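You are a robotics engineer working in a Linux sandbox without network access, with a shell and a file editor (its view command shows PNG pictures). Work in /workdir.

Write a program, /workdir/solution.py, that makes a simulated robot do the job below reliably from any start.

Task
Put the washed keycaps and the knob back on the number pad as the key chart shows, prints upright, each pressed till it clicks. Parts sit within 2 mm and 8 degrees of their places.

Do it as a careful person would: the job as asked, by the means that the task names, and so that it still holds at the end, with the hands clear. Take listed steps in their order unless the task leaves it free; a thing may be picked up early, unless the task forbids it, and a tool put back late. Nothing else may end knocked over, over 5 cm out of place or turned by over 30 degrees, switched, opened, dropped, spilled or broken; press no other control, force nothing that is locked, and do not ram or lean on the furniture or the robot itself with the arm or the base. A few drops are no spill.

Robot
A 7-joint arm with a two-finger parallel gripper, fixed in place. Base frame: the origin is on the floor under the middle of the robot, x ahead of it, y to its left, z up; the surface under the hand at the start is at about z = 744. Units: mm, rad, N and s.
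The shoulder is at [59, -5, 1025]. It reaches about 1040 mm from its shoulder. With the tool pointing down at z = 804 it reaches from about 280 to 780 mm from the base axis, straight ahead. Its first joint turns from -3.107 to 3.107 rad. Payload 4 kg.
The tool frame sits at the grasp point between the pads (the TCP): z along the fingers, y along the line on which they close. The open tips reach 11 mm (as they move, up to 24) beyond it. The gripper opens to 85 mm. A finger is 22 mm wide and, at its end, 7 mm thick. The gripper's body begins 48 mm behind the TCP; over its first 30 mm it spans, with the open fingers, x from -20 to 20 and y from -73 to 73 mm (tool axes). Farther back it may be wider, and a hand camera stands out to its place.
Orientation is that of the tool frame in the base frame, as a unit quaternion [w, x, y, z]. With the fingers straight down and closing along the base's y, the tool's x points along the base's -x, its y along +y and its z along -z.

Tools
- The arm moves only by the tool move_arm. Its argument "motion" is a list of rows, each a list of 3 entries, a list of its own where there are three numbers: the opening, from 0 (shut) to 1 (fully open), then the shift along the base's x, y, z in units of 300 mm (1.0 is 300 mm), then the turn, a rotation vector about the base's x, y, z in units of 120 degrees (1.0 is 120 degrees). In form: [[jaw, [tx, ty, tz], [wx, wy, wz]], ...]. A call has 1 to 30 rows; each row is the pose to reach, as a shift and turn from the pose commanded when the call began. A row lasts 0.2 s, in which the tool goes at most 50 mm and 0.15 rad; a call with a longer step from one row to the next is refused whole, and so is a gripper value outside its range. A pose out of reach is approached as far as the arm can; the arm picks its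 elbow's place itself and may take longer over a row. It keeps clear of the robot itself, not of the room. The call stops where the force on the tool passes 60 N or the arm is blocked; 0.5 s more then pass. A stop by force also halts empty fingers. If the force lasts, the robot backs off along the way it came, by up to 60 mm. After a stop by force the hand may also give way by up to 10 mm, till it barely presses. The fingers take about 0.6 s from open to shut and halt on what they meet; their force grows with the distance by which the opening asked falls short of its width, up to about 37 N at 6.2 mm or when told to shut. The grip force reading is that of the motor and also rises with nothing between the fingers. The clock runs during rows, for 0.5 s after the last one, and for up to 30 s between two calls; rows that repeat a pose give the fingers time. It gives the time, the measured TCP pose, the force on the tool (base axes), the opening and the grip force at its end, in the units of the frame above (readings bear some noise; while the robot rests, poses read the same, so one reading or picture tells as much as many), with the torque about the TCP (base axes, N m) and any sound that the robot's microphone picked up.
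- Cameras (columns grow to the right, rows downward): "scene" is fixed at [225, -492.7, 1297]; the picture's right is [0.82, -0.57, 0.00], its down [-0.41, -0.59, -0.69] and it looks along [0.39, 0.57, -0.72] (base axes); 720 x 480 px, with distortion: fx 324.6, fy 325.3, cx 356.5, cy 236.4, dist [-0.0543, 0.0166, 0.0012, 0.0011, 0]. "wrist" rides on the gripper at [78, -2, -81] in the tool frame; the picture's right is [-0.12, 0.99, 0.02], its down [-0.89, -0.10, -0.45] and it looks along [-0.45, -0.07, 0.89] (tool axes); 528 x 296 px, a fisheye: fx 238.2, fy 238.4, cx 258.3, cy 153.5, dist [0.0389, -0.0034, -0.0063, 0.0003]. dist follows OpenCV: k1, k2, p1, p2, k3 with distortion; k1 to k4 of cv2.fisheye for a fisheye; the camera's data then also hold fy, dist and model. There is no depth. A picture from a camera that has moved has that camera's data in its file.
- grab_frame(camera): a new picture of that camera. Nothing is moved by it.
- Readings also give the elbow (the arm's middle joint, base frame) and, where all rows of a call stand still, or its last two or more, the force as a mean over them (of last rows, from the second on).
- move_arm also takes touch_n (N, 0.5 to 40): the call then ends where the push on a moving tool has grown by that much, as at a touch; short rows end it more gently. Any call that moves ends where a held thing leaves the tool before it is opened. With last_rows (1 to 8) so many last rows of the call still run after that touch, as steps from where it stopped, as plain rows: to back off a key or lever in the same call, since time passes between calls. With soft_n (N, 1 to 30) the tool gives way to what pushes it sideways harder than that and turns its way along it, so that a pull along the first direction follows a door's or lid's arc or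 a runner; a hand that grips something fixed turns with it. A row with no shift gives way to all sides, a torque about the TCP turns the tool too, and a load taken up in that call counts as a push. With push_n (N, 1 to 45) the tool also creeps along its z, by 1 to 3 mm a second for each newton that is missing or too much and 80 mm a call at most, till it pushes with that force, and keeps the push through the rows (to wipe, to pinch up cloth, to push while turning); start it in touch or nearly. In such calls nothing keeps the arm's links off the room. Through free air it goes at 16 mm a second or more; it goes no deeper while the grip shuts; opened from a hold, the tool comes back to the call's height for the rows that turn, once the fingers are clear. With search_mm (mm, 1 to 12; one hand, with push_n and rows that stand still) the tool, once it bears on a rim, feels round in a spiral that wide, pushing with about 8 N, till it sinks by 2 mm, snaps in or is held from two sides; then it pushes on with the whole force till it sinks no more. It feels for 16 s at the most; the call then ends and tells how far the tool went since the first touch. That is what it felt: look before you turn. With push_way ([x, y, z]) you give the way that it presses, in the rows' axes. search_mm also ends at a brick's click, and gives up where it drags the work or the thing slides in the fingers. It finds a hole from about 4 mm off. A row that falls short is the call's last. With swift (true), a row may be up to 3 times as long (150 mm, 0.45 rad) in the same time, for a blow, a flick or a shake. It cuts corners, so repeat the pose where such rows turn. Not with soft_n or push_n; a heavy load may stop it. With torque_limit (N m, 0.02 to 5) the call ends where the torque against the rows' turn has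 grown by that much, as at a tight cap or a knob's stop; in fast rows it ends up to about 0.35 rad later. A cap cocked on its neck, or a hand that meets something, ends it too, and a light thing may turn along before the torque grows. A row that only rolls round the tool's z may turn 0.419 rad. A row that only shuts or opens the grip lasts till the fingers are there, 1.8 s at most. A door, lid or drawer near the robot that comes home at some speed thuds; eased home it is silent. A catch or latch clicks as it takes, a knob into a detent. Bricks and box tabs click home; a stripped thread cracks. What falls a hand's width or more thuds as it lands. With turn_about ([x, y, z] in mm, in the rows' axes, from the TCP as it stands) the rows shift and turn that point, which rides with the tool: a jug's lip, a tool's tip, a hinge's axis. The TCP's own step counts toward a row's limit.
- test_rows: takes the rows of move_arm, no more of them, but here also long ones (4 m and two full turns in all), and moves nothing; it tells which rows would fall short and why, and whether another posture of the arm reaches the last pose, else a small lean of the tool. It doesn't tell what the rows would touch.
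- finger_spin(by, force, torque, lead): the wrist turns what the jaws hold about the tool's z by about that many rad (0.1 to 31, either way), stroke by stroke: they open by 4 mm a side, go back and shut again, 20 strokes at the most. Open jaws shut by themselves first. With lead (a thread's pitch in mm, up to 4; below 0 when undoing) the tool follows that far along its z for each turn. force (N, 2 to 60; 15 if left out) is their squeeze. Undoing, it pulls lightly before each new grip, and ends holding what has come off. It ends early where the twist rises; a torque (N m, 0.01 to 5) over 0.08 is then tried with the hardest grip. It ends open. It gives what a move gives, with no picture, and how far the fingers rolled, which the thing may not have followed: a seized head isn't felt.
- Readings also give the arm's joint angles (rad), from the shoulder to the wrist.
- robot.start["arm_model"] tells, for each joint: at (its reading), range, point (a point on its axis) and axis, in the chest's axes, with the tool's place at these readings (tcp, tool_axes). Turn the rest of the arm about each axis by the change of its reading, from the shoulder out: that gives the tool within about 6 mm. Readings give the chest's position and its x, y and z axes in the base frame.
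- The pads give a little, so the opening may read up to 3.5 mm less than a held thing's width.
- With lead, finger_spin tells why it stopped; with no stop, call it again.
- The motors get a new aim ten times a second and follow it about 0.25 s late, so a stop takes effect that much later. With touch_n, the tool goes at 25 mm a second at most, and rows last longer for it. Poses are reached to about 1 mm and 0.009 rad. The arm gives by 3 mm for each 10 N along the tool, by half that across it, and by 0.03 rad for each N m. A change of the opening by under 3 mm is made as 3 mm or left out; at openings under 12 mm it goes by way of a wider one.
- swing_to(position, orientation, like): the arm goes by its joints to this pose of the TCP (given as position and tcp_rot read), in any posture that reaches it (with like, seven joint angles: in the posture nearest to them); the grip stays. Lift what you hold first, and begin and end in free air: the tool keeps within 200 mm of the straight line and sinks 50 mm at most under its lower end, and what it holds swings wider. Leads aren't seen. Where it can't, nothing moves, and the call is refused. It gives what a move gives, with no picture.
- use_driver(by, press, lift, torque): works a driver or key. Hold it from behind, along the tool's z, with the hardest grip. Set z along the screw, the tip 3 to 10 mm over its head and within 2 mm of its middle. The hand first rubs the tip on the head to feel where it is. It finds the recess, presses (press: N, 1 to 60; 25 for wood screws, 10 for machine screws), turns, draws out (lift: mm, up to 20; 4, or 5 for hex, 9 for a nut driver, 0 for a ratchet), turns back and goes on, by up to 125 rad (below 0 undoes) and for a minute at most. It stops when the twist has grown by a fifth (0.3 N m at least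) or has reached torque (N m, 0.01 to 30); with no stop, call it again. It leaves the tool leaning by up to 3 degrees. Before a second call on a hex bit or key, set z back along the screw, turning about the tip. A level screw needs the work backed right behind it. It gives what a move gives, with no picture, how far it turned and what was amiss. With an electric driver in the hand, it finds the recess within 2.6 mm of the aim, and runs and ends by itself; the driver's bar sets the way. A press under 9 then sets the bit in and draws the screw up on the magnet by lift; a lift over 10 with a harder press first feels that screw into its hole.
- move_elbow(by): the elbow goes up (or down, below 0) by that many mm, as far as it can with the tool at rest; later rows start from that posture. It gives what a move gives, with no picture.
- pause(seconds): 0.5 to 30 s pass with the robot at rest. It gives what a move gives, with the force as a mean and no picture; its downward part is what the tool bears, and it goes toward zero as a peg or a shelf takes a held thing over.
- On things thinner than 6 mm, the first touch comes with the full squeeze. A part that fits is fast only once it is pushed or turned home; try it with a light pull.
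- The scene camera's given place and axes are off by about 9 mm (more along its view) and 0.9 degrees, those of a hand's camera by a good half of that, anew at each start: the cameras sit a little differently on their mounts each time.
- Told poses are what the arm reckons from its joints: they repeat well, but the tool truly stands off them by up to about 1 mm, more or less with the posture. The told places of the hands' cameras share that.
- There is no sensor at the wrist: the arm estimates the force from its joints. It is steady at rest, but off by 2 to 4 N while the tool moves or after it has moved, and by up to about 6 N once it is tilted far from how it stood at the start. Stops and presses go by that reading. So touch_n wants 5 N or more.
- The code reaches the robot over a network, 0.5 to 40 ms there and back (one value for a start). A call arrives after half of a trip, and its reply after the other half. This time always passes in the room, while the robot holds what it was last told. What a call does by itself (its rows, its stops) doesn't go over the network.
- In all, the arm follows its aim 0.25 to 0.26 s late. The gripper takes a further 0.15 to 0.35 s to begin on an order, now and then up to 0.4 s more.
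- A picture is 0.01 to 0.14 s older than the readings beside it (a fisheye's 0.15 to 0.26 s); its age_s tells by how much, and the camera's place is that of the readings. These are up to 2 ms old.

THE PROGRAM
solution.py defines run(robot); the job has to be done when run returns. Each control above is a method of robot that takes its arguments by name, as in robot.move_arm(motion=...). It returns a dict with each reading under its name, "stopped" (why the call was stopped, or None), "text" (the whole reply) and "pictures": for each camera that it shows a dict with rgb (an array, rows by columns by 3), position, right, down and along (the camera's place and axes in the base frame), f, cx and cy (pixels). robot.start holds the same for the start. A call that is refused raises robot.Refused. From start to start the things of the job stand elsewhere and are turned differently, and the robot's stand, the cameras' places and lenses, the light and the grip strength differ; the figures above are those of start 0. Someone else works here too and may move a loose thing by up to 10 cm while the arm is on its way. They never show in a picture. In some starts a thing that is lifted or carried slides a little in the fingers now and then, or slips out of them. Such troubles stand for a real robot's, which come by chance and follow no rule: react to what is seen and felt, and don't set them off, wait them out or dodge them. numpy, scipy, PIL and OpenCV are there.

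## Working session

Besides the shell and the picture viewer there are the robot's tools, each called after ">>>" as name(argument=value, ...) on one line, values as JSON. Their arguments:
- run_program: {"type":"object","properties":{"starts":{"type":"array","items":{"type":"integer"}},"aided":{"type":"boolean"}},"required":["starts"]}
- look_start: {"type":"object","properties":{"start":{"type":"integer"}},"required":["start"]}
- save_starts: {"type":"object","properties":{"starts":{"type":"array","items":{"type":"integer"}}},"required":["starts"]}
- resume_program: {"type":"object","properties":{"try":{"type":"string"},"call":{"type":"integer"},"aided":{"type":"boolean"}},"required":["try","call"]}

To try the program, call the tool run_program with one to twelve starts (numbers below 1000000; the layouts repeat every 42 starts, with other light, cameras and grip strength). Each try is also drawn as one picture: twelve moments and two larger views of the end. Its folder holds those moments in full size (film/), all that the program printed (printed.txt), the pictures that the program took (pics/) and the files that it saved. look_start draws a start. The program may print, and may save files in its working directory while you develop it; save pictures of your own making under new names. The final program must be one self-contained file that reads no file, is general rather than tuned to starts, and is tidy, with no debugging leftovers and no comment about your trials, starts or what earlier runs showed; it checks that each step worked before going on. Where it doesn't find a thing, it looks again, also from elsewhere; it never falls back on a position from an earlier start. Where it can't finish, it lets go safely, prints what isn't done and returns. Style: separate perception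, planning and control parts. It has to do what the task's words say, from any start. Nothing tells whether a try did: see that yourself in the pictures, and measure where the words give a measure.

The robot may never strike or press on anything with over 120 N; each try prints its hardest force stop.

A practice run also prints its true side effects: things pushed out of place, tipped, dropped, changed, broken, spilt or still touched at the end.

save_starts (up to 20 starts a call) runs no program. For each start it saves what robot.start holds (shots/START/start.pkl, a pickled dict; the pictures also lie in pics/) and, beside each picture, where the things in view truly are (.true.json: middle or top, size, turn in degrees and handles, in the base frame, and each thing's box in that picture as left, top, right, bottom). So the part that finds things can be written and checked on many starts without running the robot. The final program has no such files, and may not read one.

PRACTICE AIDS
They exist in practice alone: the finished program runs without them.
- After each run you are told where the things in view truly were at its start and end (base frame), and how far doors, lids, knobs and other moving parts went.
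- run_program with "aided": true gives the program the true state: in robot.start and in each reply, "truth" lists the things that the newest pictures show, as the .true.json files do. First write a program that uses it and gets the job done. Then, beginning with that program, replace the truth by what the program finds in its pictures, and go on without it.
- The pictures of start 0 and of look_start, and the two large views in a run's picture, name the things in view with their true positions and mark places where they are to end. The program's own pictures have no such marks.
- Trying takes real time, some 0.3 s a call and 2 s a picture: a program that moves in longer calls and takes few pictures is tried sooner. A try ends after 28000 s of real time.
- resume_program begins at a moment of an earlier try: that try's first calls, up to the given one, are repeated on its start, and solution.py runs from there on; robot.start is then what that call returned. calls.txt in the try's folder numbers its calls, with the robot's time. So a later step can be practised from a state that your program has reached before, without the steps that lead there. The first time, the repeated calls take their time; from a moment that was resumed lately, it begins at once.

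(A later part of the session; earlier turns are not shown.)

```bash
cd /workdir && cat > dev/mont.py <<'E'
import pickle,cv2,numpy as np,json,os
np.set_printoptions(suppress=True,precision=2,linewidth=200)
ims=[]
for s in sorted(int(x) for x in os.listdir('shots')):
    d=pickle.load(open(f'shots/{s}/start.pkl','rb'))
    p=d['pictures']['scene']
    im=p['rgb'][:,:,::-1].copy()
    cv2.putText(im,str(s),(10,30),0,1,(0,0,255),2)
    if s>=18: ims.append(cv2.resize(im,(480,320),interpolation=cv2.INTER_AREA))
    t=json.load(open(f'shots/{s}/pics/000_scene.true.json'))['things']
    c=np.array([x['centre'] for x in t])
    r=np.hypot(c[:,0],c[:,1])
    w=d['pictures']['wrist']
    R=np.diag([-1,1,-1])
    print(s,len(t),c.mean(0).round(),r.min().round(),r.max().round(),set(x['tilt'] for x in t),set(x['name'] for x in t)-{'keycap','long keycap','wide keycap'},R@(w['position']-d['position']),R@w['along'],R@w['right'],round(w['f']),w['model'])
while len(ims)%16: ims.append(np.zeros_like(ims[0]))
for k in range(0,len(ims),16):
    sub=ims[k:k+16]
    cv2.imwrite(f'out/n{k}.png',np.vstack([np.hstack(sub[i:i+4]) for i in (0,4,8,12)]))
E
python3 dev/mont.py
```

```text
0 16 [708. -88. 755.] 611.0 858.0 {0} set() [ 77.6  -1.7 -81.5] [-0.45 -0.07  0.89] [-0.12  0.99  0.02] 238 fisheye
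1 16 [656. 101. 744.] 546.0 826.0 {0} set() [ 79.8   0.7 -80.5] [-0.37 -0.02  0.93] [-0.07  1.   -0.01] 259 fisheye
2 16 [668. -87. 757.] 588.0 790.0 {0} set() [ 73.1  -4.6 -77.4] [-0.5   0.01  0.87] [0.08 1.   0.04] 272 fisheye
3 16 [688. -89. 745.] 588.0 829.0 {0} set() [ 77.9   6.  -80.7] [-0.5  -0.02  0.86] [-0.01  1.    0.01] 241 fisheye
4 16 [ 298. -559.  758.] 533.0 768.0 {0} set() [ 75.   -4.2 -75.6] [-0.45 -0.01  0.9 ] [-0.07  1.   -0.02] 244 fisheye
5 16 [  80. -576.  756.] 514.0 700.0 {0} set() [ 79.5  -4.3 -77.3] [-0.38 -0.02  0.92] [-0.04  1.    0.  ] 258 fisheye
6 16 [624. 100. 759.] 534.0 751.0 {0} set() [ 79.6  -3.9 -81.8] [-0.48  0.05  0.87] [-0.04  1.   -0.08] 247 fisheye
7 16 [ 613. -209.  743.] 590.0 762.0 {0} set() [ 79.3   2.9 -76.3] [-0.44  0.07  0.9 ] [-0.05  0.99 -0.1 ] 240 fisheye
8 16 [704.  87. 752.] 651.0 817.0 {0} set() [ 75.5  -5.6 -77. ] [-0.5  -0.02  0.87] [-0.06  1.   -0.  ] 232 fisheye
9 16 [679.  67. 751.] 589.0 811.0 {0} set() [ 75.6  -5.7 -76.3] [-0.36 -0.    0.93] [-0.01  1.   -0.  ] 244 fisheye
10 16 [ 274. -560.  743.] 542.0 750.0 {0} set() [ 77.5   2.5 -79.3] [-0.35 -0.01  0.94] [-0.09  1.   -0.02] 243 fisheye
11 16 [680. -79. 743.] 590.0 804.0 {0} set() [ 81.4   0.8 -75.2] [-0.36  0.01  0.93] [0.08 1.   0.02] 236 fisheye
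12 16 [ 636. -154.  743.] 583.0 773.0 {0} set() [ 84.4   5.8 -80. ] [-0.5  -0.    0.87] [0.05 1.   0.03] 255 fisheye
13 16 [ 597. -228.  759.] 548.0 752.0 {0} set() [ 83.7   2.1 -75.9] [-0.38  0.07  0.92] [-0.06  0.99 -0.09] 236 fisheye
14 16 [ 650. -123.  744.] 578.0 774.0 {0} set() [ 83.8   2.  -80.5] [-0.39  0.06  0.92] [ 0.04  1.   -0.04] 258 fisheye
15 16 [ 584. -262.  749.] 580.0 781.0 {0} set() [ 79.3   6.1 -79.7] [-0.38  0.06  0.92] [ 0.02  1.   -0.06] 247 fisheye
16 16 [632.  33. 746.] 564.0 752.0 {0} set() [ 82.7   0.2 -75.3] [-0.41  0.02  0.91] [0.07 1.   0.01] 231 fisheye
17 16 [662. -50. 752.] 577.0 785.0 {0} set() [ 83.9  -2.3 -80.3] [-0.36 -0.03  0.93] [-0.02  1.    0.03] 257 fisheye
18 16 [637. 108. 751.] 579.0 755.0 {0} set() [ 84.4  -4.6 -79.8] [-0.48  0.03  0.88] [-0.07  0.99 -0.08] 244 fisheye
19 16 [ 652. -173.  755.] 617.0 797.0 {0} set() [ 80.2   0.5 -76.5] [-0.39  0.04  0.92] [-0.02  1.   -0.05] 246 fisheye
20 16 [ 624. -162.  749.] 573.0 745.0 {0} set() [ 82.8   1.7 -76.3] [-0.36 -0.04  0.93] [0.05 1.   0.07] 255 fisheye
21 16 [ 608. -186.  758.] 567.0 748.0 {0} set() [ 83.3   5.3 -76.6] [-0.45  0.06  0.89] [ 0.03  1.   -0.06] 258 fisheye
22 16 [649. -58. 749.] 573.0 757.0 {0} set() [ 84.5  -3.6 -81.5] [-0.42 -0.03  0.91] [0.04 1.   0.05] 236 fisheye
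23 16 [635. -39. 757.] 567.0 744.0 {0} set() [ 82.4   0.1 -81.1] [-0.45 -0.06  0.89] [0.02 1.   0.07] 232 fisheye
24 16 [718.   5. 748.] 647.0 824.0 {0} set() [ 80.   -1.2 -81.1] [-0.36  0.07  0.93] [ 0.04  1.   -0.06] 260 fisheye
25 16 [ 566. -248.  753.] 537.0 731.0 {0} set() [ 82.3  -1.7 -80.5] [-0.49 -0.07  0.87] [0.04 0.99 0.1 ] 232 fisheye
26 16 [666. -36. 753.] 570.0 812.0 {0} set() [ 83.9  -2.1 -79.5] [-0.44 -0.03  0.9 ] [0.05 1.   0.05] 257 fisheye
27 16 [ 278. -563.  747.] 536.0 782.0 {0} set() [ 80.4  -5.1 -78. ] [-0.5   0.06  0.87] [ 0.1   0.99 -0.02] 239 fisheye
28 16 [635.  43. 747.] 568.0 742.0 {0} set() [ 86.3   5.  -82.1] [-0.4   0.01  0.92] [-0.08  1.   -0.04] 243 fisheye
29 16 [608. -40. 745.] 544.0 707.0 {0} set() [ 81.   -1.9 -81.2] [-0.47  0.    0.88] [ 0.  1. -0.] 245 fisheye
30 16 [645.  61. 745.] 572.0 791.0 {0} set() [ 81.5  -0.5 -77.3] [-0.42  0.03  0.91] [-0.05  1.   -0.05] 260 fisheye
31 16 [656.  24. 759.] 584.0 780.0 {0} set() [ 80.7   2.9 -82.1] [-0.35  0.    0.94] [0.03 1.   0.01] 252 fisheye
32 16 [ 660. -111.  744.] 609.0 800.0 {0} set() [ 84.    0.4 -78.4] [-0.38 -0.02  0.93] [0.04 1.   0.04] 234 fisheye
33 16 [605. -78. 755.] 535.0 722.0 {0} set() [ 81.7  -2.4 -78. ] [-0.51  0.06  0.86] [ 0.05  1.   -0.04] 254 fisheye
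34 16 [ 664. -125.  756.] 618.0 776.0 {0} set() [ 75.7   1.3 -76.4] [-0.43 -0.07  0.9 ] [-0.11  0.99  0.02] 251 fisheye
35 16 [674. 117. 744.] 614.0 785.0 {0} set() [ 81.2   0.9 -80.8] [-0.46  0.03  0.89] [-0.02  1.   -0.05] 253 fisheye
36 16 [631. 310. 742.] 629.0 816.0 {0} set() [ 77.8   0.5 -76.9] [-0.4  -0.06  0.91] [-0.    1.    0.06] 233 fisheye
37 16 [ 709. -143.  759.] 630.0 852.0 {0} set() [ 79.9  -1.9 -81.9] [-0.45 -0.02  0.89] [-0.02  1.    0.02] 222 fisheye
38 16 [616.  75. 754.] 537.0 783.0 {0} set() [ 75.1   4.8 -75. ] [-0.48  0.01  0.88] [0.1  0.99 0.04] 264 fisheye
39 16 [686.  18. 751.] 601.0 812.0 {0} set() [ 85.9   2.2 -82.4] [-0.43  0.03  0.9 ] [-0.02  1.   -0.04] 243 fisheye
40 16 [ 646. -115.  753.] 576.0 765.0 {0} set() [ 82.    4.6 -81.5] [-0.46 -0.05  0.88] [-0.    1.    0.06] 254 fisheye
41 16 [594. -69. 757.] 551.0 712.0 {0} set() [ 75.2   4.1 -76.4] [-0.36  0.01  0.93] [ 0.03  1.   -0.  ] 244 fisheye
42 16 [708. -88. 755.] 611.0 858.0 {0} set() [ 81.4   1.5 -79.4] [-0.46  0.07  0.88] [-0.03  1.   -0.09] 261 fisheye
43 16 [656. 101. 744.] 546.0 826.0 {0} set() [ 75.1   2.3 -75.5] [-0.41 -0.02  0.91] [-0.07  1.   -0.02] 250 fisheye
84 16 [708. -88. 755.] 611.0 858.0 {0} set() [ 74.4   3.7 -75.7] [-0.39  0.03  0.92] [0.08 1.   0.  ] 246 fisheye
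126 16 [708. -88. 755.] 611.0 858.0 {0} set() [ 77.7   7.1 -79.3] [-0.38  0.05  0.92] [ 0.06  1.   -0.03] 228 fisheye
```

View /workdir/out/n0.png

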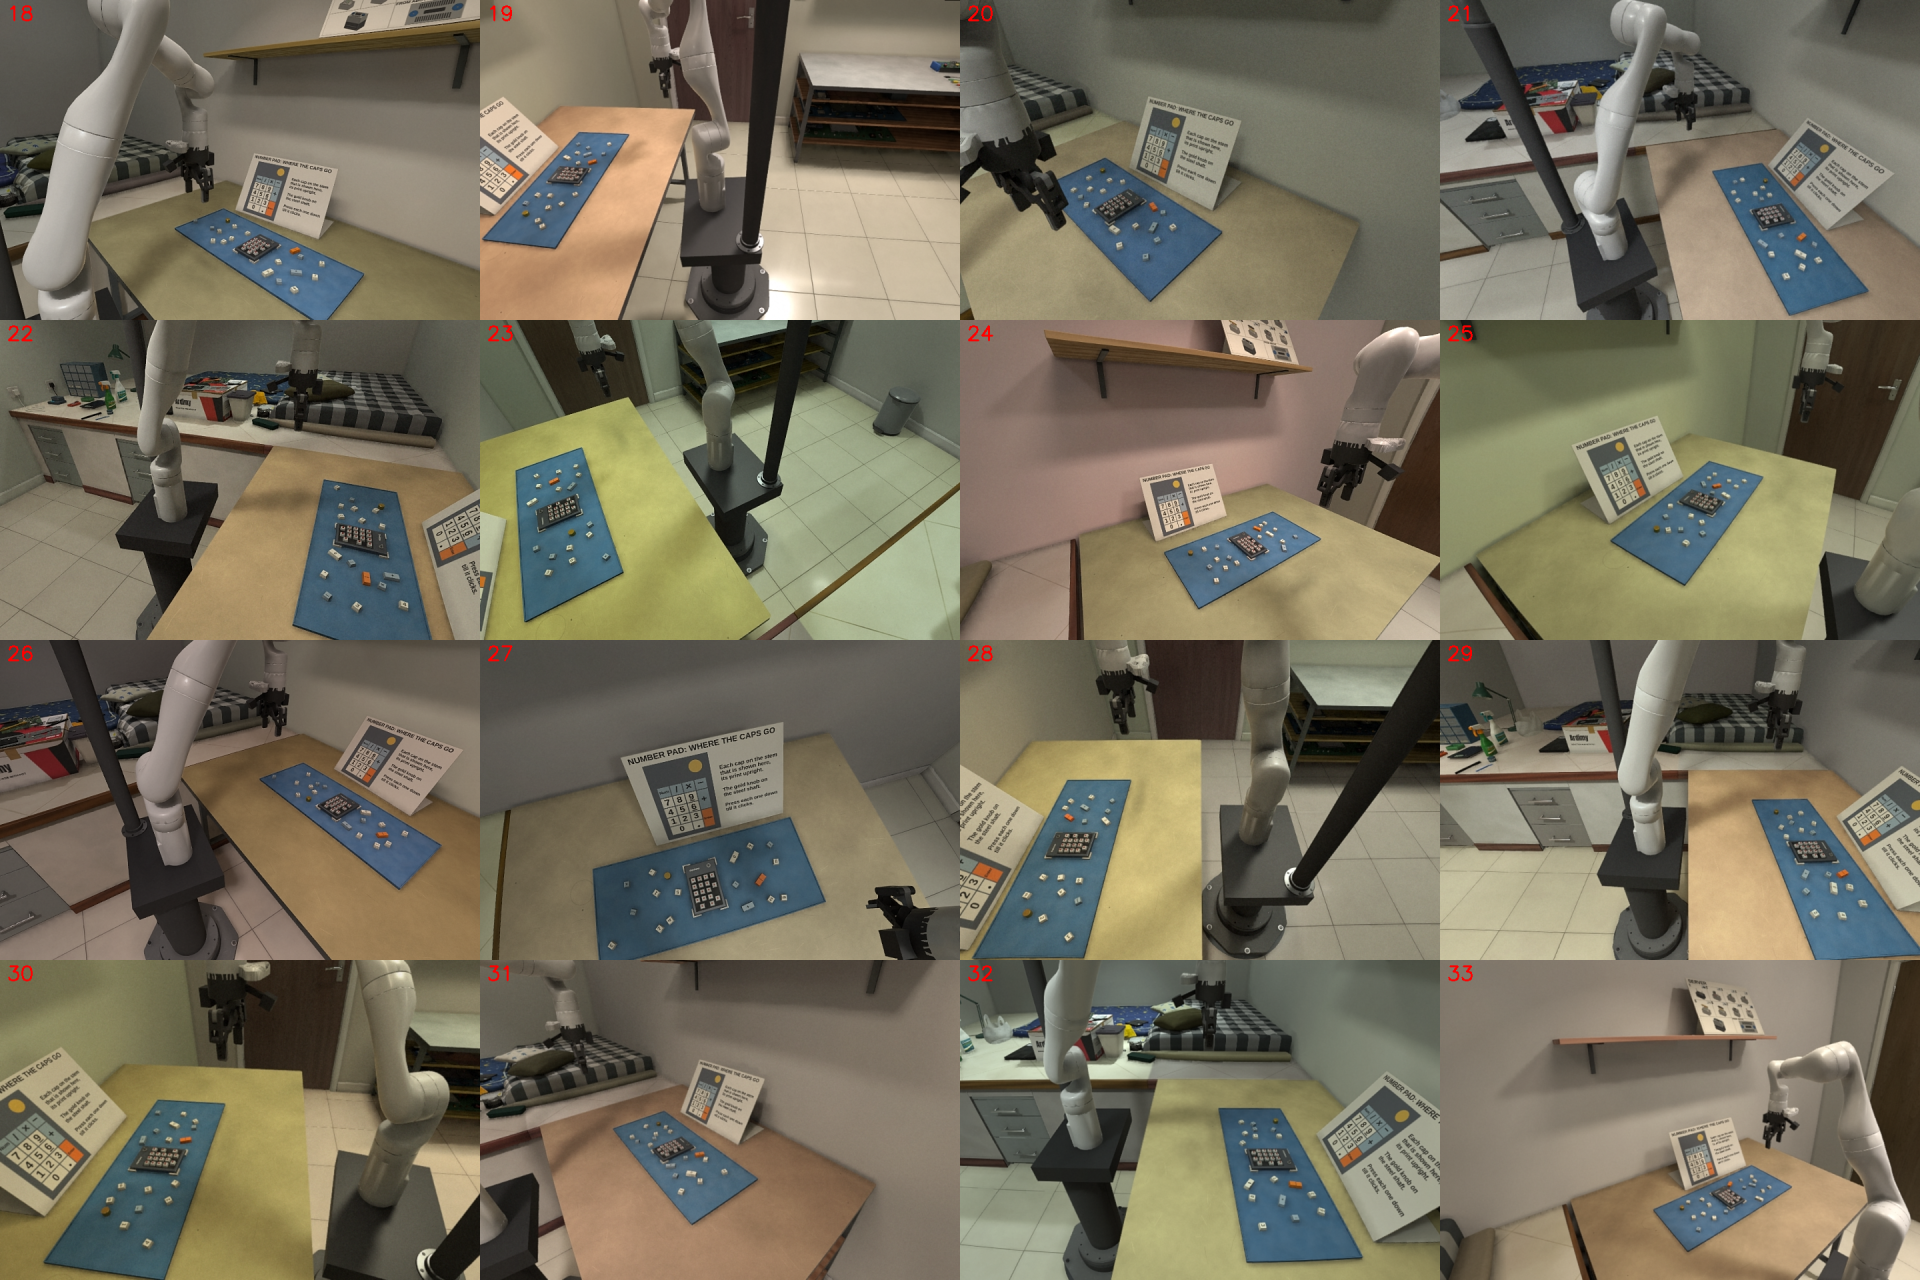

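View /workdir/out/n16.png

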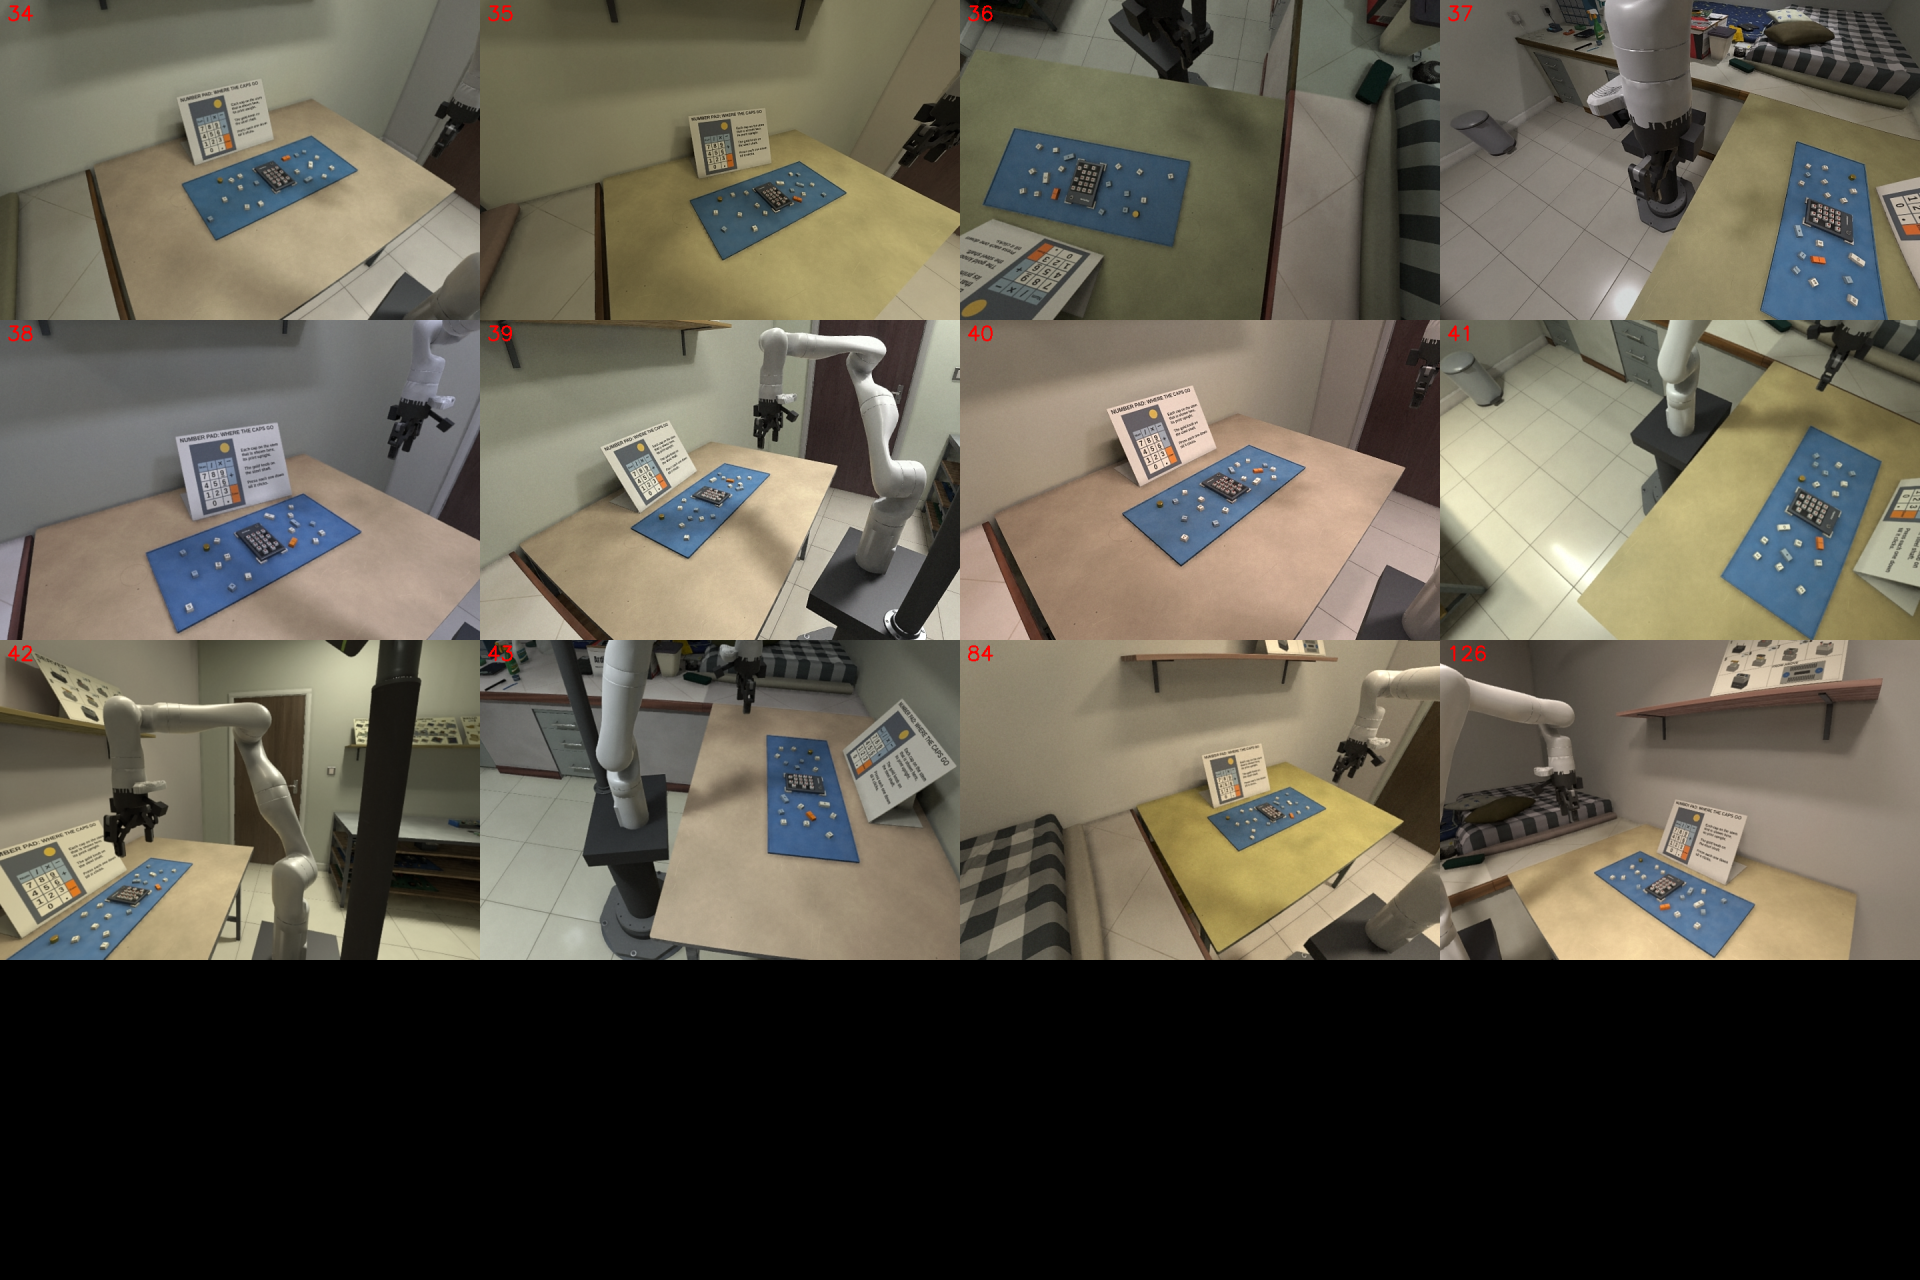

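```bash
cd /workdir && cat > dev/base.py <<'E'
import numpy as np, cv2, pickle, time
from scipy.spatial.transform import Rotation as Rot
np.set_printoptions(suppress=True,precision=2,linewidth=200)
def quat(q): return Rot.from_quat([q[1],q[2],q[3],q[0]]).as_matrix()
def rz(a): return Rot.from_rotvec([0,0,a]).as_matrix()
DOWN=np.diag([-1.,1,-1])
def pose_R(yaw,lean=0.): return rz(yaw)@Rot.from_rotvec([0,-lean,0]).as_matrix()@DOWN
class Arm:
    def __init__(s,robot):
        s.r=robot; s.last=robot.start
        s.p=np.array(s.last['position'],float); s.R=quat(s.last['tcp_rot']); s.jaw=min(1,s.last['finger_gap']/85)
        s.log=[]
    def go(s,p=None,R=None,gap=None,step=40,hold=0,**kw):
        p=s.p if p is None else np.array(p,float); R=s.R if R is None else R
        if gap is not None: s.jaw=gap/85
        d=p-s.p; w=Rot.from_matrix(R@s.R.T).as_rotvec()
        n=max(1,int(np.ceil(max(np.linalg.norm(d)/step,np.linalg.norm(w)/0.14))))
        rows=[[s.jaw,list(d*k/n/300),list(w*k/n/np.radians(120))] for k in range(1,n+1)]
        rows+= [rows[-1]]*hold
        s.last=s.r.move_arm(motion=rows,**kw); s.p=p; s.R=R
        return s.last
    def snap(s,tag,cam='wrist'):
        r=s.r.grab_frame(camera=cam); s.log.append((tag,r,{k:v for k,v in s.last.items() if k!='pictures'})); return r
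    def dump(s): pickle.dump(s.log,open('log.pkl','wb'))
E
cat dev/base.py > solution.py; cat >> solution.py <<'E'
def run(robot):
    import os
    print(os.getcwd(), dir(robot))
    a=Arm(robot)
    print(robot.start['truth'])
    r=a.go([690,-90,900],pose_R(0)); print(r['text']); print(r.keys(), r['pictures'].keys())
    r=a.snap('a'); print(r['text'],r.keys()); print(r['truth'])
    for p,g in (([700,-90,830],85),([700,-90,800],85),([700,-90,810],0),([700,-90,810],18),([700,-200,800],85),([680,60,790],85),([680,-200,780],85)):
        r=a.go(p,gap=g,hold=2); print(r['text']); r=a.snap('b'); print(r['truth'])
    print(robot.test_rows(motion=[[1,[0.4,-0.3,0],[0,0,0]]]))
    a.go([600,-90,900])
    a.dump()
E
```

```text
(no output)
```

>>> run_program(starts=[0], aided=true)

```text
start 0: the program ran to its end; ended at 16 s after 18 calls; force stops 0; side effects: none; picture: runs/004_start0/film.png
truly, at the start (base frame, mm): keycap middle [710.0, -282.0, 755.0], turned -46.0 degrees; keycap middle [804.0, -301.0, 755.0], turned -101.0 degrees; keycap middle [640.0, -13.0, 755.0], turned 55.0 degrees; keycap middle [715.0, -180.0, 755.0], turned -122.0 degrees; long keycap middle [762.0, -177.0, 755.0], turned 113.0 degrees; long keycap middle [638.0, -170.0, 755.0], turned -121.0 degrees; wide keycap middle [730.0, -246.0, 755.0], turned 168.0 degrees; keycap middle [696.0, 75.0, 755.0], turned -76.0 degrees; keycap middle [774.0, -5.0, 755.0], turned -145.0 degrees; keycap middle [706.0, 129.0, 755.0], turned 36.0 degrees; keycap middle [797.0, -214.0, 755.0], turned 28.0 degrees; keycap middle [695.0, 28.0, 755.0], turned 90.0 degrees; keycap middle [784.0, 47.0, 755.0], turned -141.0 degrees; keycap middle [651.0, -306.0, 755.0], turned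 180.0 degrees; keycap middle [599.0, 119.0, 755.0], turned -74.0 degrees; keycap middle [632.0, 86.0, 755.0], turned -41.0 degrees
truly, at the end (base frame, mm): keycap middle [710.0, -282.0, 755.0], turned -46.0 degrees; keycap middle [804.0, -301.0, 755.0], turned -101.0 degrees; keycap middle [640.0, -13.0, 755.0], turned 55.0 degrees; keycap middle [715.0, -180.0, 755.0], turned -122.0 degrees; long keycap middle [762.0, -177.0, 755.0], turned 113.0 degrees; long keycap middle [638.0, -170.0, 755.0], turned -121.0 degrees; wide keycap middle [730.0, -246.0, 755.0], turned 168.0 degrees; keycap middle [696.0, 75.0, 755.0], turned -76.0 degrees; keycap middle [774.0, -5.0, 755.0], turned -145.0 degrees; keycap middle [706.0, 129.0, 755.0], turned 36.0 degrees; keycap middle [797.0, -214.0, 755.0], turned 28.0 degrees; keycap middle [695.0, 28.0, 755.0], turned 90.0 degrees; keycap middle [784.0, 47.0, 755.0], turned -141.0 degrees; keycap middle [651.0, -306.0, 755.0], turned 180.0 degrees; keycap middle [599.0, 119.0, 755.0], turned -74.0 degrees; keycap middle [632.0, 86.0, 755.0], turned -41.0 degrees
 -0.524, 0.0] rad about the base axes)', 'would fall short': 'row 1 (row 1: joint 7 at its end (1 is at the shoulder); short by 114.0 mm and 0.0 rad; no clear posture reaches the last pose from here; it does with the tool turned by [0.0, -0.524, 0.0] rad about the base axes)', 'truth': [{'name': 'keycap', 'centre': [710.0, -282.0, 755.0], 'size': [17.0, 17.0, 10.0], 'yaw': -46.0, 'tilt': 0, 'foot_top_z': [750.0, 760.0]}, {'name': 'keycap', 'centre': [804.0, -301.0, 755.0], 'size': [17.0, 17.0, 10.0], 'yaw': -101.0, 'tilt': 0, 'foot_top_z': [750.0, 760.0]}, {'name': 'keycap', 'centre': [640.0, -13.0, 755.0], 'size': [17.0, 17.0, 10.0], 'yaw': 55.0, 'tilt': 0, 'foot_top_z':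 [750.0, 760.0]}, {'name': 'keycap', 'centre': [715.0, -180.0, 755.0], 'size': [17.0, 17.0, 10.0], 'yaw': -122.0, 'tilt': 0, 'foot_top_z': [750.0, 760.0]}, {'name': 'long keycap', 'centre': [762.0, -177.0, 755.0], 'size': [17.0, 35.0, 10.0], 'yaw': 113.0, 'tilt': 0, 'foot_top_z': [750.0, 760.0]}, {'name': 'long keycap', 'centre': [638.0, -170.0, 755.0], 'size': [17.0, 35.0, 10.0], 'yaw': -121.0, 'tilt': 0, 'foot_top_z': [750.0, 760.0]}, {'name': 'wide keycap', 'centre': [730.0, -246.0, 755.0], 'size': [35.0, 17.0, 10.0], 'yaw': 168.0, 'tilt': 0, 'foot_top_z': [750.0, 760.0]}, {'name': 'keycap', 'centre': [696.0, 75.0, 755.0], 'size': [17.0, 17.0, 10.0], 'yaw': -76.0, 'tilt': 0, 'foot_top_z': [750.0, 760.0]}, {'name': 'keycap', 'centre': [774.0, -5.0, 755.0], 'size': [17.0, 17.0, 10.0], 'yaw': -145.0, 'tilt': 0, 'foot_top_z': [750.0, 760.0]}, {'name': 'keycap', 'centre': [706.0, 129.0, 755.0], 'size': [17.0, 17.0, 10.0], 'yaw': 36.0, 'tilt': 0, 'foot_top_z': [750.0, 760.0]}, {'name': 'keycap', 'centre': [797.0, -214.0, 755.0], 'size': [17.0, 17.0, 10.0], 'yaw': 28.0, 'tilt': 0, 'foot_top_z': [750.0, 760.0]}, {'name': 'keycap', 'centre': [695.0, 28.0, 755.0], 'size': [17.0, 17.0, 10.0], 'yaw': 90.0, 'tilt': 0, 'foot_top_z': [750.0, 760.0]}, {'name': 'keycap', 'centre': [784.0, 47.0, 755.0], 'size': [17.0, 17.0, 10.0], 'yaw': -141.0, 'tilt': 0, 'foot_top_z': [750.0, 760.0]}, {'name': 'keycap', 'centre': [651.0, -306.0, 755.0], 'size': [17.0, 17.0, 10.0], 'yaw': 180.0, 'tilt': 0, 'foot_top_z': [750.0, 760.0]}, {'name': 'keycap', 'centre': [599.0, 119.0, 755.0], 'size': [17.0, 17.0, 10.0], 'yaw': -74.0, 'tilt': 0, 'foot_top_z': [750.0, 760.0]}, {'name': 'keycap', 'centre': [632.0, 86.0, 755.0], 'size': [17.0, 17.0, 10.0], 'yaw': -41.0, 'tilt': 0, 'foot_top_z': [750.0, 760.0]}],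 'pictures': {}}
```

```bash
cd /workdir; ls -R runs/004_start0 | head -70; cut -c1-600 runs/004_start0/printed.txt | grep -v "^\[{" | head -60; cat runs/004_start0/calls.txt | cut -c1-200
```

```text
runs/004_start0:
calls.txt
film
film.png
log.pkl
pics
printed.txt
solution.py

runs/004_start0/film:
00_0s.png
01_0s.png
02_5s.png
03_5s.png
04_5s.png
05_5s.png
06_12s.png
07_12s.png
08_12s.png
09_12s.png
10_16s.png
11_16s.png

runs/004_start0/pics:
000_scene.json
000_scene.png
000_wrist.json
000_wrist.png
002_wrist.json
002_wrist.png
004_wrist.json
004_wrist.png
007_wrist.json
007_wrist.png
009_wrist.json
009_wrist.png
011_wrist.json
011_wrist.png
013_wrist.json
013_wrist.png
016_wrist.json
016_wrist.png
018_wrist.json
018_wrist.png
/workdir/runs/004_start0 ['Refused', '__class__', '__copy__', '__deepcopy__', '__delattr__', '__dict__', '__dir__', '__doc__', '__eq__', '__firstlineno__', '__format__', '__ge__', '__getattr__', '__getattribute__', '__getstate__', '__gt__', '__hash__', '__init__', '__init_subclass__', '__le__', '__lt__', '__module__', '__ne__', '__new__', '__reduce__', '__reduce_ex__', '__repr__', '__setattr__', '__sizeof__', '__static_attributes__', '__str__', '__subclasshook__', '__weakref__', '_answer', '_n', 'start']
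t: 2.7
position: [690.4, -89.9, 899.5]
tcp_rot: [-0.002, 0.0, 1.0, -0.001]
wrist_force: [0.0, -0.2, -0.3]
wrist_torque: [-0.17, 0.08, -0.08]
finger_gap: 85.3
gripper_force: 0.1
joint angles: [-0.358, 0.981, -0.606, 0.885, 0.504, 1.396, 3.033]
elbow: [383.2, -128.1, 1262.0]
joints allow a turn about the tool's z of: [6.283, 0.0]
chest position: [0.1, 0.0, 1024.9]
chest axes: [[1.0, -0.0001, 0.0], [0.0001, 1.0, 0.0], [0.0, 0.0, 1.0]]
dict_keys(['stopped', 'text', 't', 'position', 'tcp_rot', 'wrist_force', 'wrist_torque', 'finger_gap', 'gripper_force', 'joint angles', 'elbow', "joints allow a turn about the tool's z of", 'chest position', 'chest axes', 'truth', 'pictures']) dict_keys([])
taken dict_keys(['stopped', 'text', 'taken', 'truth', 'pictures'])
t: 4.0
position: [700.0, -89.7, 829.4]
tcp_rot: [-0.001, 0.0, 1.0, -0.002]
wrist_force: [-0.5, -0.4, -1.1]
mean force: [-0.16, -0.72, -1.51]
wrist_torque: [-0.03, -0.06, 0.28]
finger_gap: 85.3
gripper_force: 0.0
joint angles: [-0.353, 1.07, -0.581, 0.929, 0.532, 1.269, 3.012]
elbow: [402.9, -133.0, 1229.9]
joints allow a turn about the tool's z of: [6.283, -0.175]
chest position: [0.1, 0.0, 1024.9]
chest axes: [[1.0, 0.0, 0.0], [0.0, 1.0, 0.0], [0.0, 0.0, 1.0]]
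t: 5.1
position: [699.6, -90.2, 799.9]
tcp_rot: [-0.001, 0.0, 1.0, -0.002]
wrist_force: [-0.4, 0.5, -1.6]
mean force: [-0.32, 0.12, -1.93]
wrist_torque: [-0.16, -0.02, 0.0]
finger_gap: 85.3
gripper_force: 0.1
joint angles: [-0.354, 1.101, -0.571, 0.96, 0.545, 1.21, 3.0]
elbow: [408.3, -135.9, 1218.1]
joints allow a turn about the tool's z of: [6.283, -0.175]
chest position: [0.1, 0.0, 1024.9]
chest axes: [[1.0, 0.0, 0.0], [0.0, 1.0, 0.0], [0.0, 0.0, 1.0]]
t: 6.4
position: [699.7, -89.4, 810.5]
tcp_rot: [-0.003, 0.0, 1.0, 0.0]
wrist_force: [0.3, 0.1, -1.7]
mean force: [-0.43, -0.47, -0.99]
wrist_torque: [-0.19, -0.02, 0.08]
finger_gap: 0.0
gripper_force: 28.3
joint angles: [-0.353, 1.094, -0.576, 0.941, 0.538, 1.237, 3.009]
elbow: [407.0, -134.8, 1220.8]
joints allow a turn about the tool's z of: [6.283, -0.175]
chest position: [0.1, 0.0, 1024.9]
chest axes: [[1.0, 0.0, 0.0], [0.0, 1.0, 0.0], [0.0, 0.0, 1.0]]
t: 8.0
position: [699.7, -89.6, 810.4]
tcp_rot: [-0.003, 0.0, 1.0, 0.0]
wrist_force: [0.3, 0.1, -1.6]
mean force: [0.27, 0.1, -1.63]
wrist_torque: [-0.21, -0.02, 0.08]
1 2.7 s move_arm
2 2.7 s grab_frame
3 4.0 s move_arm
4 4.0 s grab_frame
5 5.1 s move_arm
6 5.2 s grab_frame
7 6.4 s move_arm
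8 6.4 s grab_frame
9 8.0 s move_arm
10 8.0 s grab_frame
11 9.6 s move_arm
12 9.6 s grab_frame
13 11.9 s move_arm
14 11.9 s grab_frame
15 14.2 s move_arm
16 14.3 s grab_frame
17 14.3 s test_rows
18 15.8 s move_arm
```

```bash
cd /workdir && cat > dev/sheet.py <<'E'
import sys,cv2,numpy as np
out=sys.argv[1]; sc=float(sys.argv[2]); nc=int(sys.argv[3])
ims=[]
for f in sys.argv[4:]:
    im=cv2.resize(cv2.imread(f),None,fx=sc,fy=sc,interpolation=cv2.INTER_CUBIC)
    cv2.putText(im,f.split('/')[-1][:-4],(5,18),0,0.6,(0,255,255),1); ims.append(im)
while len(ims)%nc: ims.append(np.zeros_like(ims[0]))
cv2.imwrite(out,np.vstack([np.hstack(ims[i:i+nc]) for i in range(0,len(ims),nc)]))
E
python3 dev/sheet.py out/a.png 1.8 2 runs/004_start0/pics/0{02,07,09,11,13,16}_wrist.png
```

```text
(no output)
```

View /workdir/out/a.png

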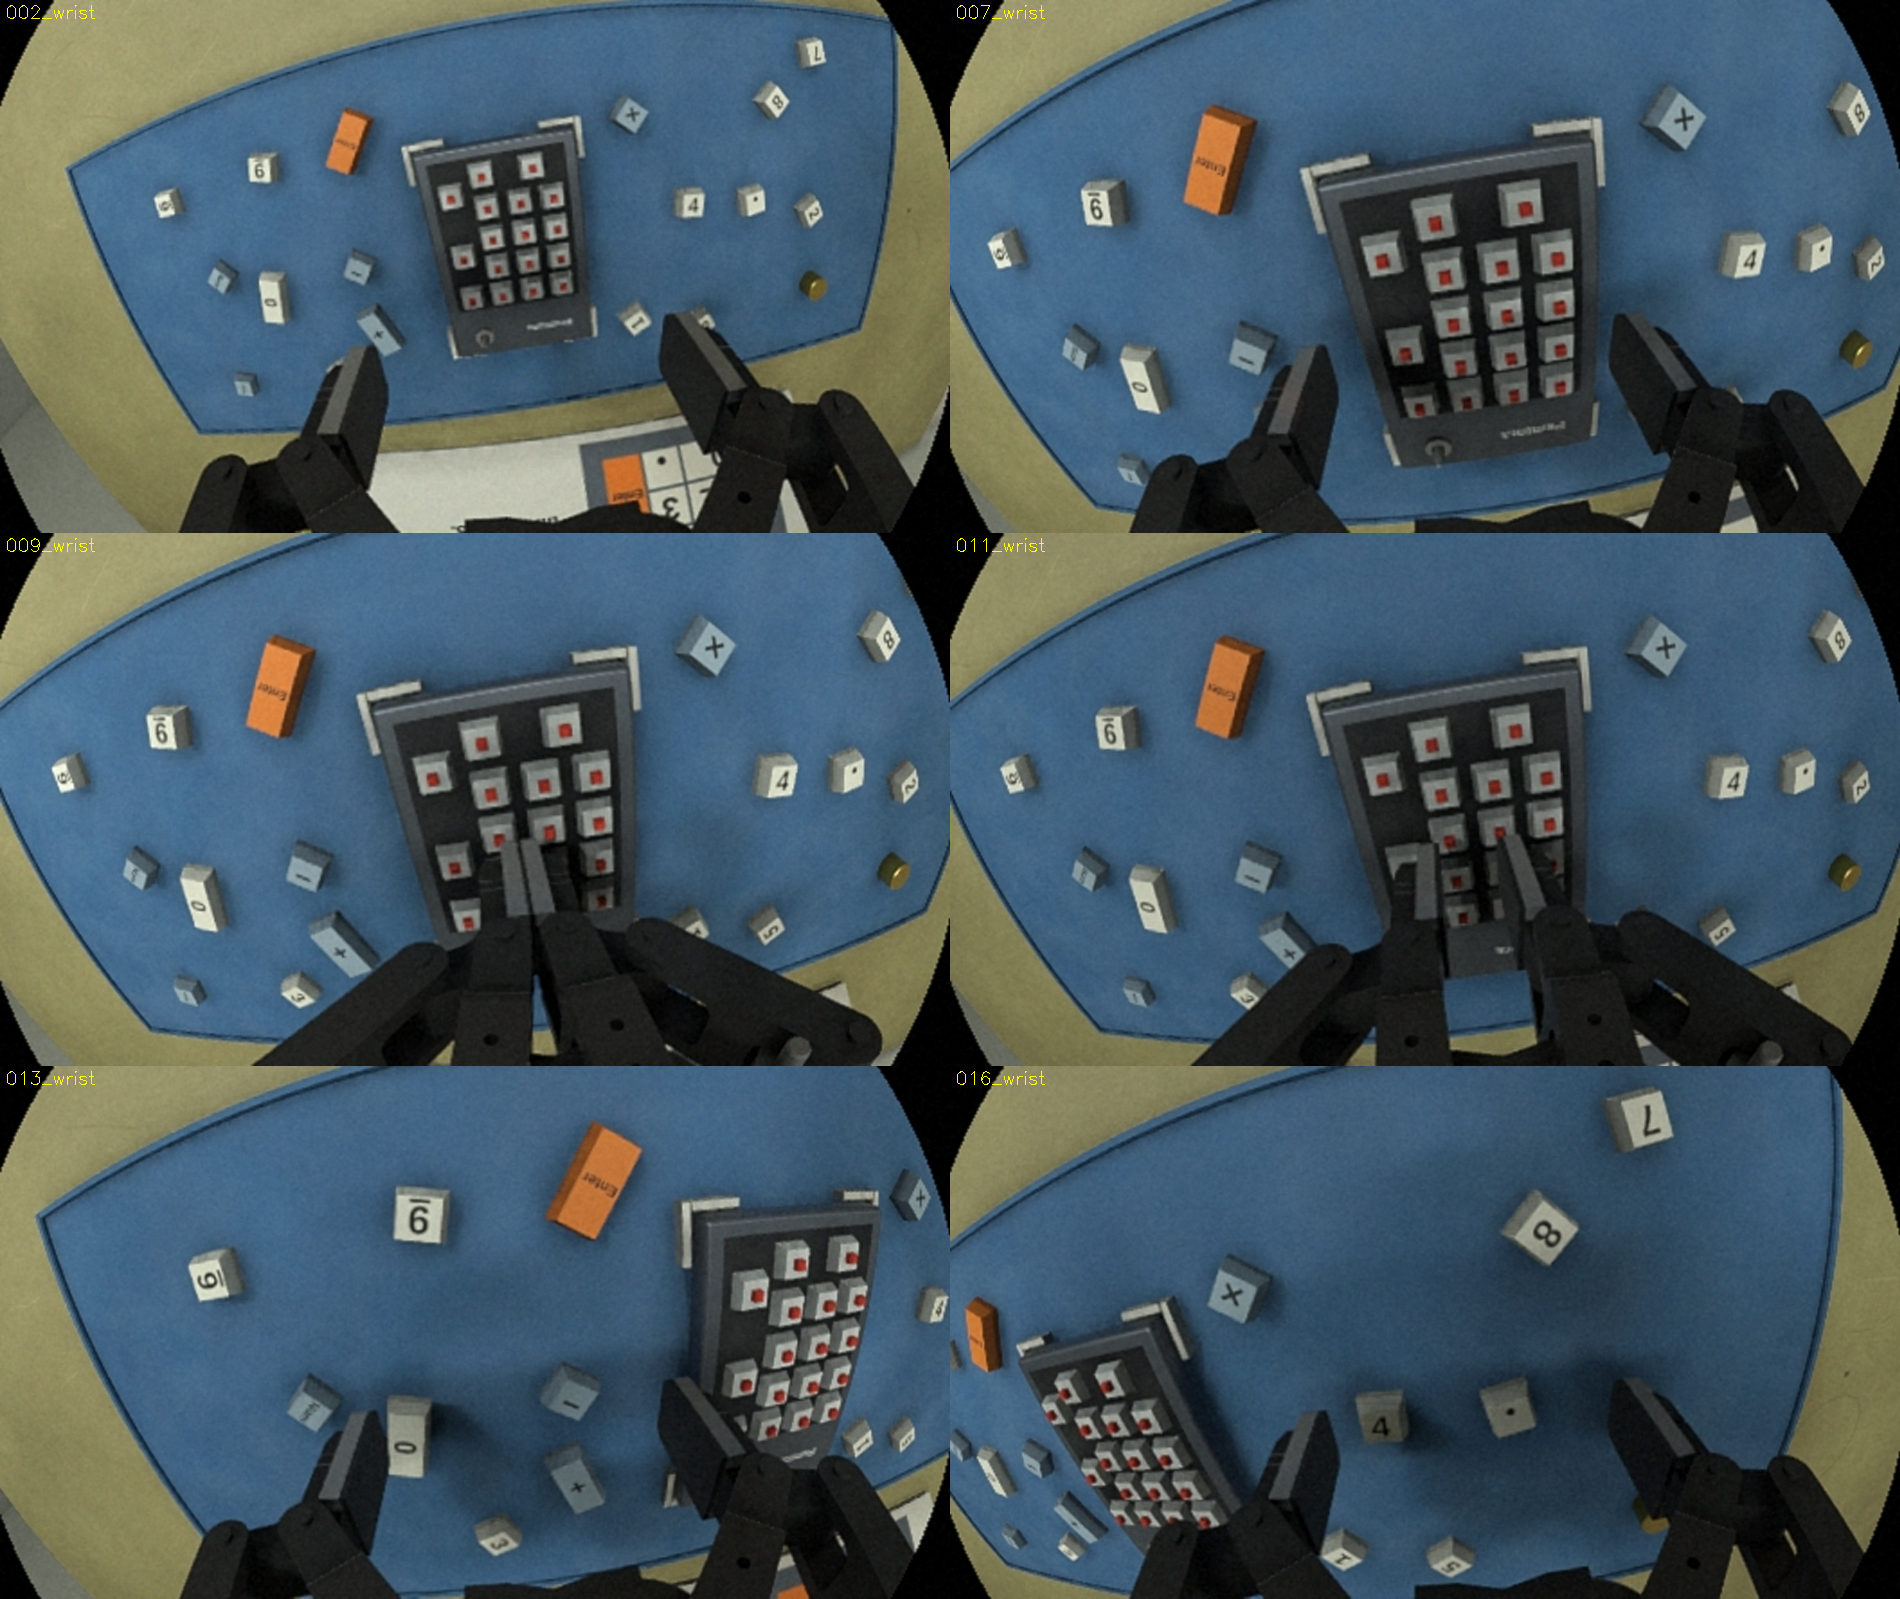

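```bash
cd /workdir && python3 - <<'E'
import pickle,numpy as np
np.set_printoptions(suppress=True,precision=2,linewidth=200)
for s in list(range(0,42,2))+[5,27]:
    d=pickle.load(open(f'shots/{s}/start.pkl','rb'))
    print(s,np.array(d['joint angles']),d['chest position'],d['arm_model']['point'][1],d['position'],d['pictures']['wrist']['dist'])
E
cat dev/base.py > solution.py; cat >> solution.py <<'E'
def HR(h,lean=0.,lh=0.):
    ax=np.array([-np.sin(lh),np.cos(lh),0])
    return Rot.from_rotvec(-lean*ax).as_matrix()@pose_R(h-np.pi)
def run(robot):
    a=Arm(robot); D=np.radians
    c=np.array([708,-90.])
    def view(tag,h,z,off,lean=0,c=c):
        p=c-off*np.array([np.cos(D(h)),np.sin(D(h))])
        r=a.go([*p,z],HR(D(h),D(lean)),hold=2); print(tag,h,r['t'],r['stopped'],r['position'],p,r['joint angles'],r['elbow']); a.snap(tag)
    view('pad',150,900,30)
    for h,z,off,lean in ((150,810,10,0),(90,810,40,0),(90,870,40,0),(90,805,20,0),(45,810,50,0),(0,810,50,0),(-45,810,50,0),(-90,810,40,0),(-90,830,40,15),(-135,810,20,0),(0,830,50,20),(90,830,40,20)):
        view('pad',h,z,off,lean)
    for cc in ((660,-170),(660,-230),(660,-290),(720,-290),(730,-230),(730,-180)):
        view('caps',90,800,60,0,np.array(cc))
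    for cc in ((760,-300),(770,-210),(770,0),(770,60),(760,130)):
        view('caps',90,810,60,12,np.array(cc))
    for cc in ((700,130),(700,70),(700,20),(640,0),(630,80),(600,120)):
        view('caps',90,800,60,0,np.array(cc))
    a.go([600,-90,900])
    a.dump()
E
```

```text
0 [-0.17  0.34 -0.8   1.72  0.26  1.2   2.44] [0.1, 0.0, 1024.9] [59.1, -5.3, 0.0] [412.2, 163.2, 999.5] [ 0.04 -0.   -0.01  0.  ]
2 [-0.57  0.53 -1.1   1.39  0.47  1.5   2.64] [0.0, 0.1, 1024.8] [57.1, -4.5, 0.0] [501.7, 36.6, 1062.7] [-0.03 -0.01 -0.01  0.  ]
4 [-0.3   0.48  0.49  1.34 -0.22  1.38 -2.35] [0.1, 0.0, 1024.9] [58.4, -5.1, 0.0] [466.6, -278.9, 1026.6] [ 0.06  0.   -0.    0.  ]
6 [ 0.83  0.27 -0.04  1.53  0.01  1.34  2.26] [-0.1, -0.0, 1024.8] [64.0, -3.6, 0.0] [330.2, 319.8, 1048.0] [ 0.02 -0.01 -0.01 -0.  ]
8 [-0.79  0.26  0.02  1.54 -0.01  1.33 -2.33] [0.2, 0.0, 1024.7] [56.2, -3.8, 0.0] [350.3, -297.9, 1048.2] [ 0.03  0.   -0.01  0.  ]
10 [-1.07  0.24 -0.01  1.51  0.    1.38 -2.09] [0.1, -0.0, 1024.6] [55.3, -2.6, 0.0] [262.3, -357.8, 1065.8] [ 0.03 -0.   -0.    0.  ]
12 [-1.08  0.29  0.01  1.49 -0.    1.36 -2.05] [-0.1, 0.1, 1024.8] [55.3, -2.5, 0.0] [260.9, -378.5, 1052.0] [-0.02  0.   -0.    0.  ]
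14 [-0.65  0.65 -1.1   1.38  0.58  1.45  2.71] [-0.1, -0.1, 1024.8] [56.7, -4.3, 0.0] [535.9, -26.4, 1017.4] [-0.01 -0.01 -0.    0.  ]
16 [ 2.18 -0.75  1.41  1.58  0.74  1.67  2.41] [-0.0, 0.0, 1024.9] [64.4, 3.1, 0.0] [460.3, -12.4, 1063.4] [ 0.02  0.   -0.01  0.  ]
18 [-0.21  0.39 -0.83  1.69  0.3   1.19  2.45] [-0.0, 0.0, 1024.7] [58.9, -5.3, 0.0] [432.1, 151.5, 993.5] [-0.   -0.01 -0.01  0.  ]
20 [-0.63  0.28  0.15  1.62 -0.04  1.24 -2.35] [0.1, -0.1, 1024.8] [56.8, -4.3, 0.0] [364.5, -280.2, 1018.3] [ 0.02 -0.01 -0.01  0.  ]
22 [-0.48  0.43 -1.11  1.56  0.39  1.4   2.47] [0.1, 0.1, 1024.8] [57.5, -4.8, 0.0] [446.1, 111.4, 1048.3] [ 0.02 -0.01 -0.    0.  ]
24 [ 2.2  -0.75  1.45  1.54  0.75  1.68  2.44] [0.1, 0.1, 1024.6] [64.4, 3.2, 0.0] [470.8, -18.0, 1065.3] [-0.01 -0.01 -0.    0.  ]
26 [-0.01  0.51 -0.7   1.47  0.33  1.29  2.42] [-0.1, 0.1, 1024.8] [59.9, -5.4, 0.0] [485.2, 194.4, 998.0] [-0.02 -0.01 -0.    0.  ]
28 [-0.04  0.23  0.41  1.52 -0.09  1.42 -2.69] [0.1, 0.0, 1024.9] [59.8, -5.4, 0.0] [437.9, -141.1, 1076.2] [ 0.01  0.02 -0.01  0.  ]
30 [ 2.12 -0.71  1.36  1.62  0.7   1.67  2.4 ] [-0.1, 0.0, 1024.8] [64.6, 2.8, 0.0] [437.0, -12.3, 1073.7] [-0.   -0.   -0.01  0.  ]
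32 [-0.77  0.66 -1.59  1.47  0.67  1.66  2.39] [-0.1, 0.1, 1024.8] [56.3, -3.9, 0.0] [459.2, 31.8, 1084.2] [ 0.04 -0.02 -0.01  0.  ]
34 [-0.92  0.21  0.07  1.64 -0.01  1.29 -2.15] [-0.2, 0.0, 1024.7] [55.7, -3.2, 0.0] [278.7, -322.9, 1041.8] [ 0.    0.01 -0.    0.  ]
36 [ 1.1   0.29 -0.06  1.42  0.02  1.43  1.99] [-0.1, -0.1, 1024.9] [64.8, -2.5, 0.0] [240.0, 392.7, 1073.9] [ 0.03  0.   -0.01  0.  ]
38 [-0.33  0.48  0.47  1.36 -0.22  1.35 -2.35] [-0.0, 0.0, 1024.7] [58.3, -5.1, 0.0] [464.1, -282.7, 1016.0] [-0.02  0.01 -0.01 -0.  ]
40 [-1.11  0.28  0.02  1.4  -0.01  1.45 -2.01] [-0.2, -0.0, 1024.8] [55.2, -2.4, 0.0] [246.8, -387.6, 1082.3] [ 0.01 -0.01 -0.01  0.  ]
5 [-0.82  0.24  0.01  1.69 -0.    1.22 -2.31] [-0.1, -0.1, 1024.8] [56.1, -3.7, 0.0] [326.4, -289.9, 1014.5] [ 0.  0. -0.  0.]
27 [-1.76  0.37  0.03  1.49 -0.01  1.29 -1.35] [0.1, -0.2, 1024.8] [54.7, 1.0, 0.0] [-32.5, -444.7, 1020.1] [ 0.02  0.   -0.   -0.  ]
```

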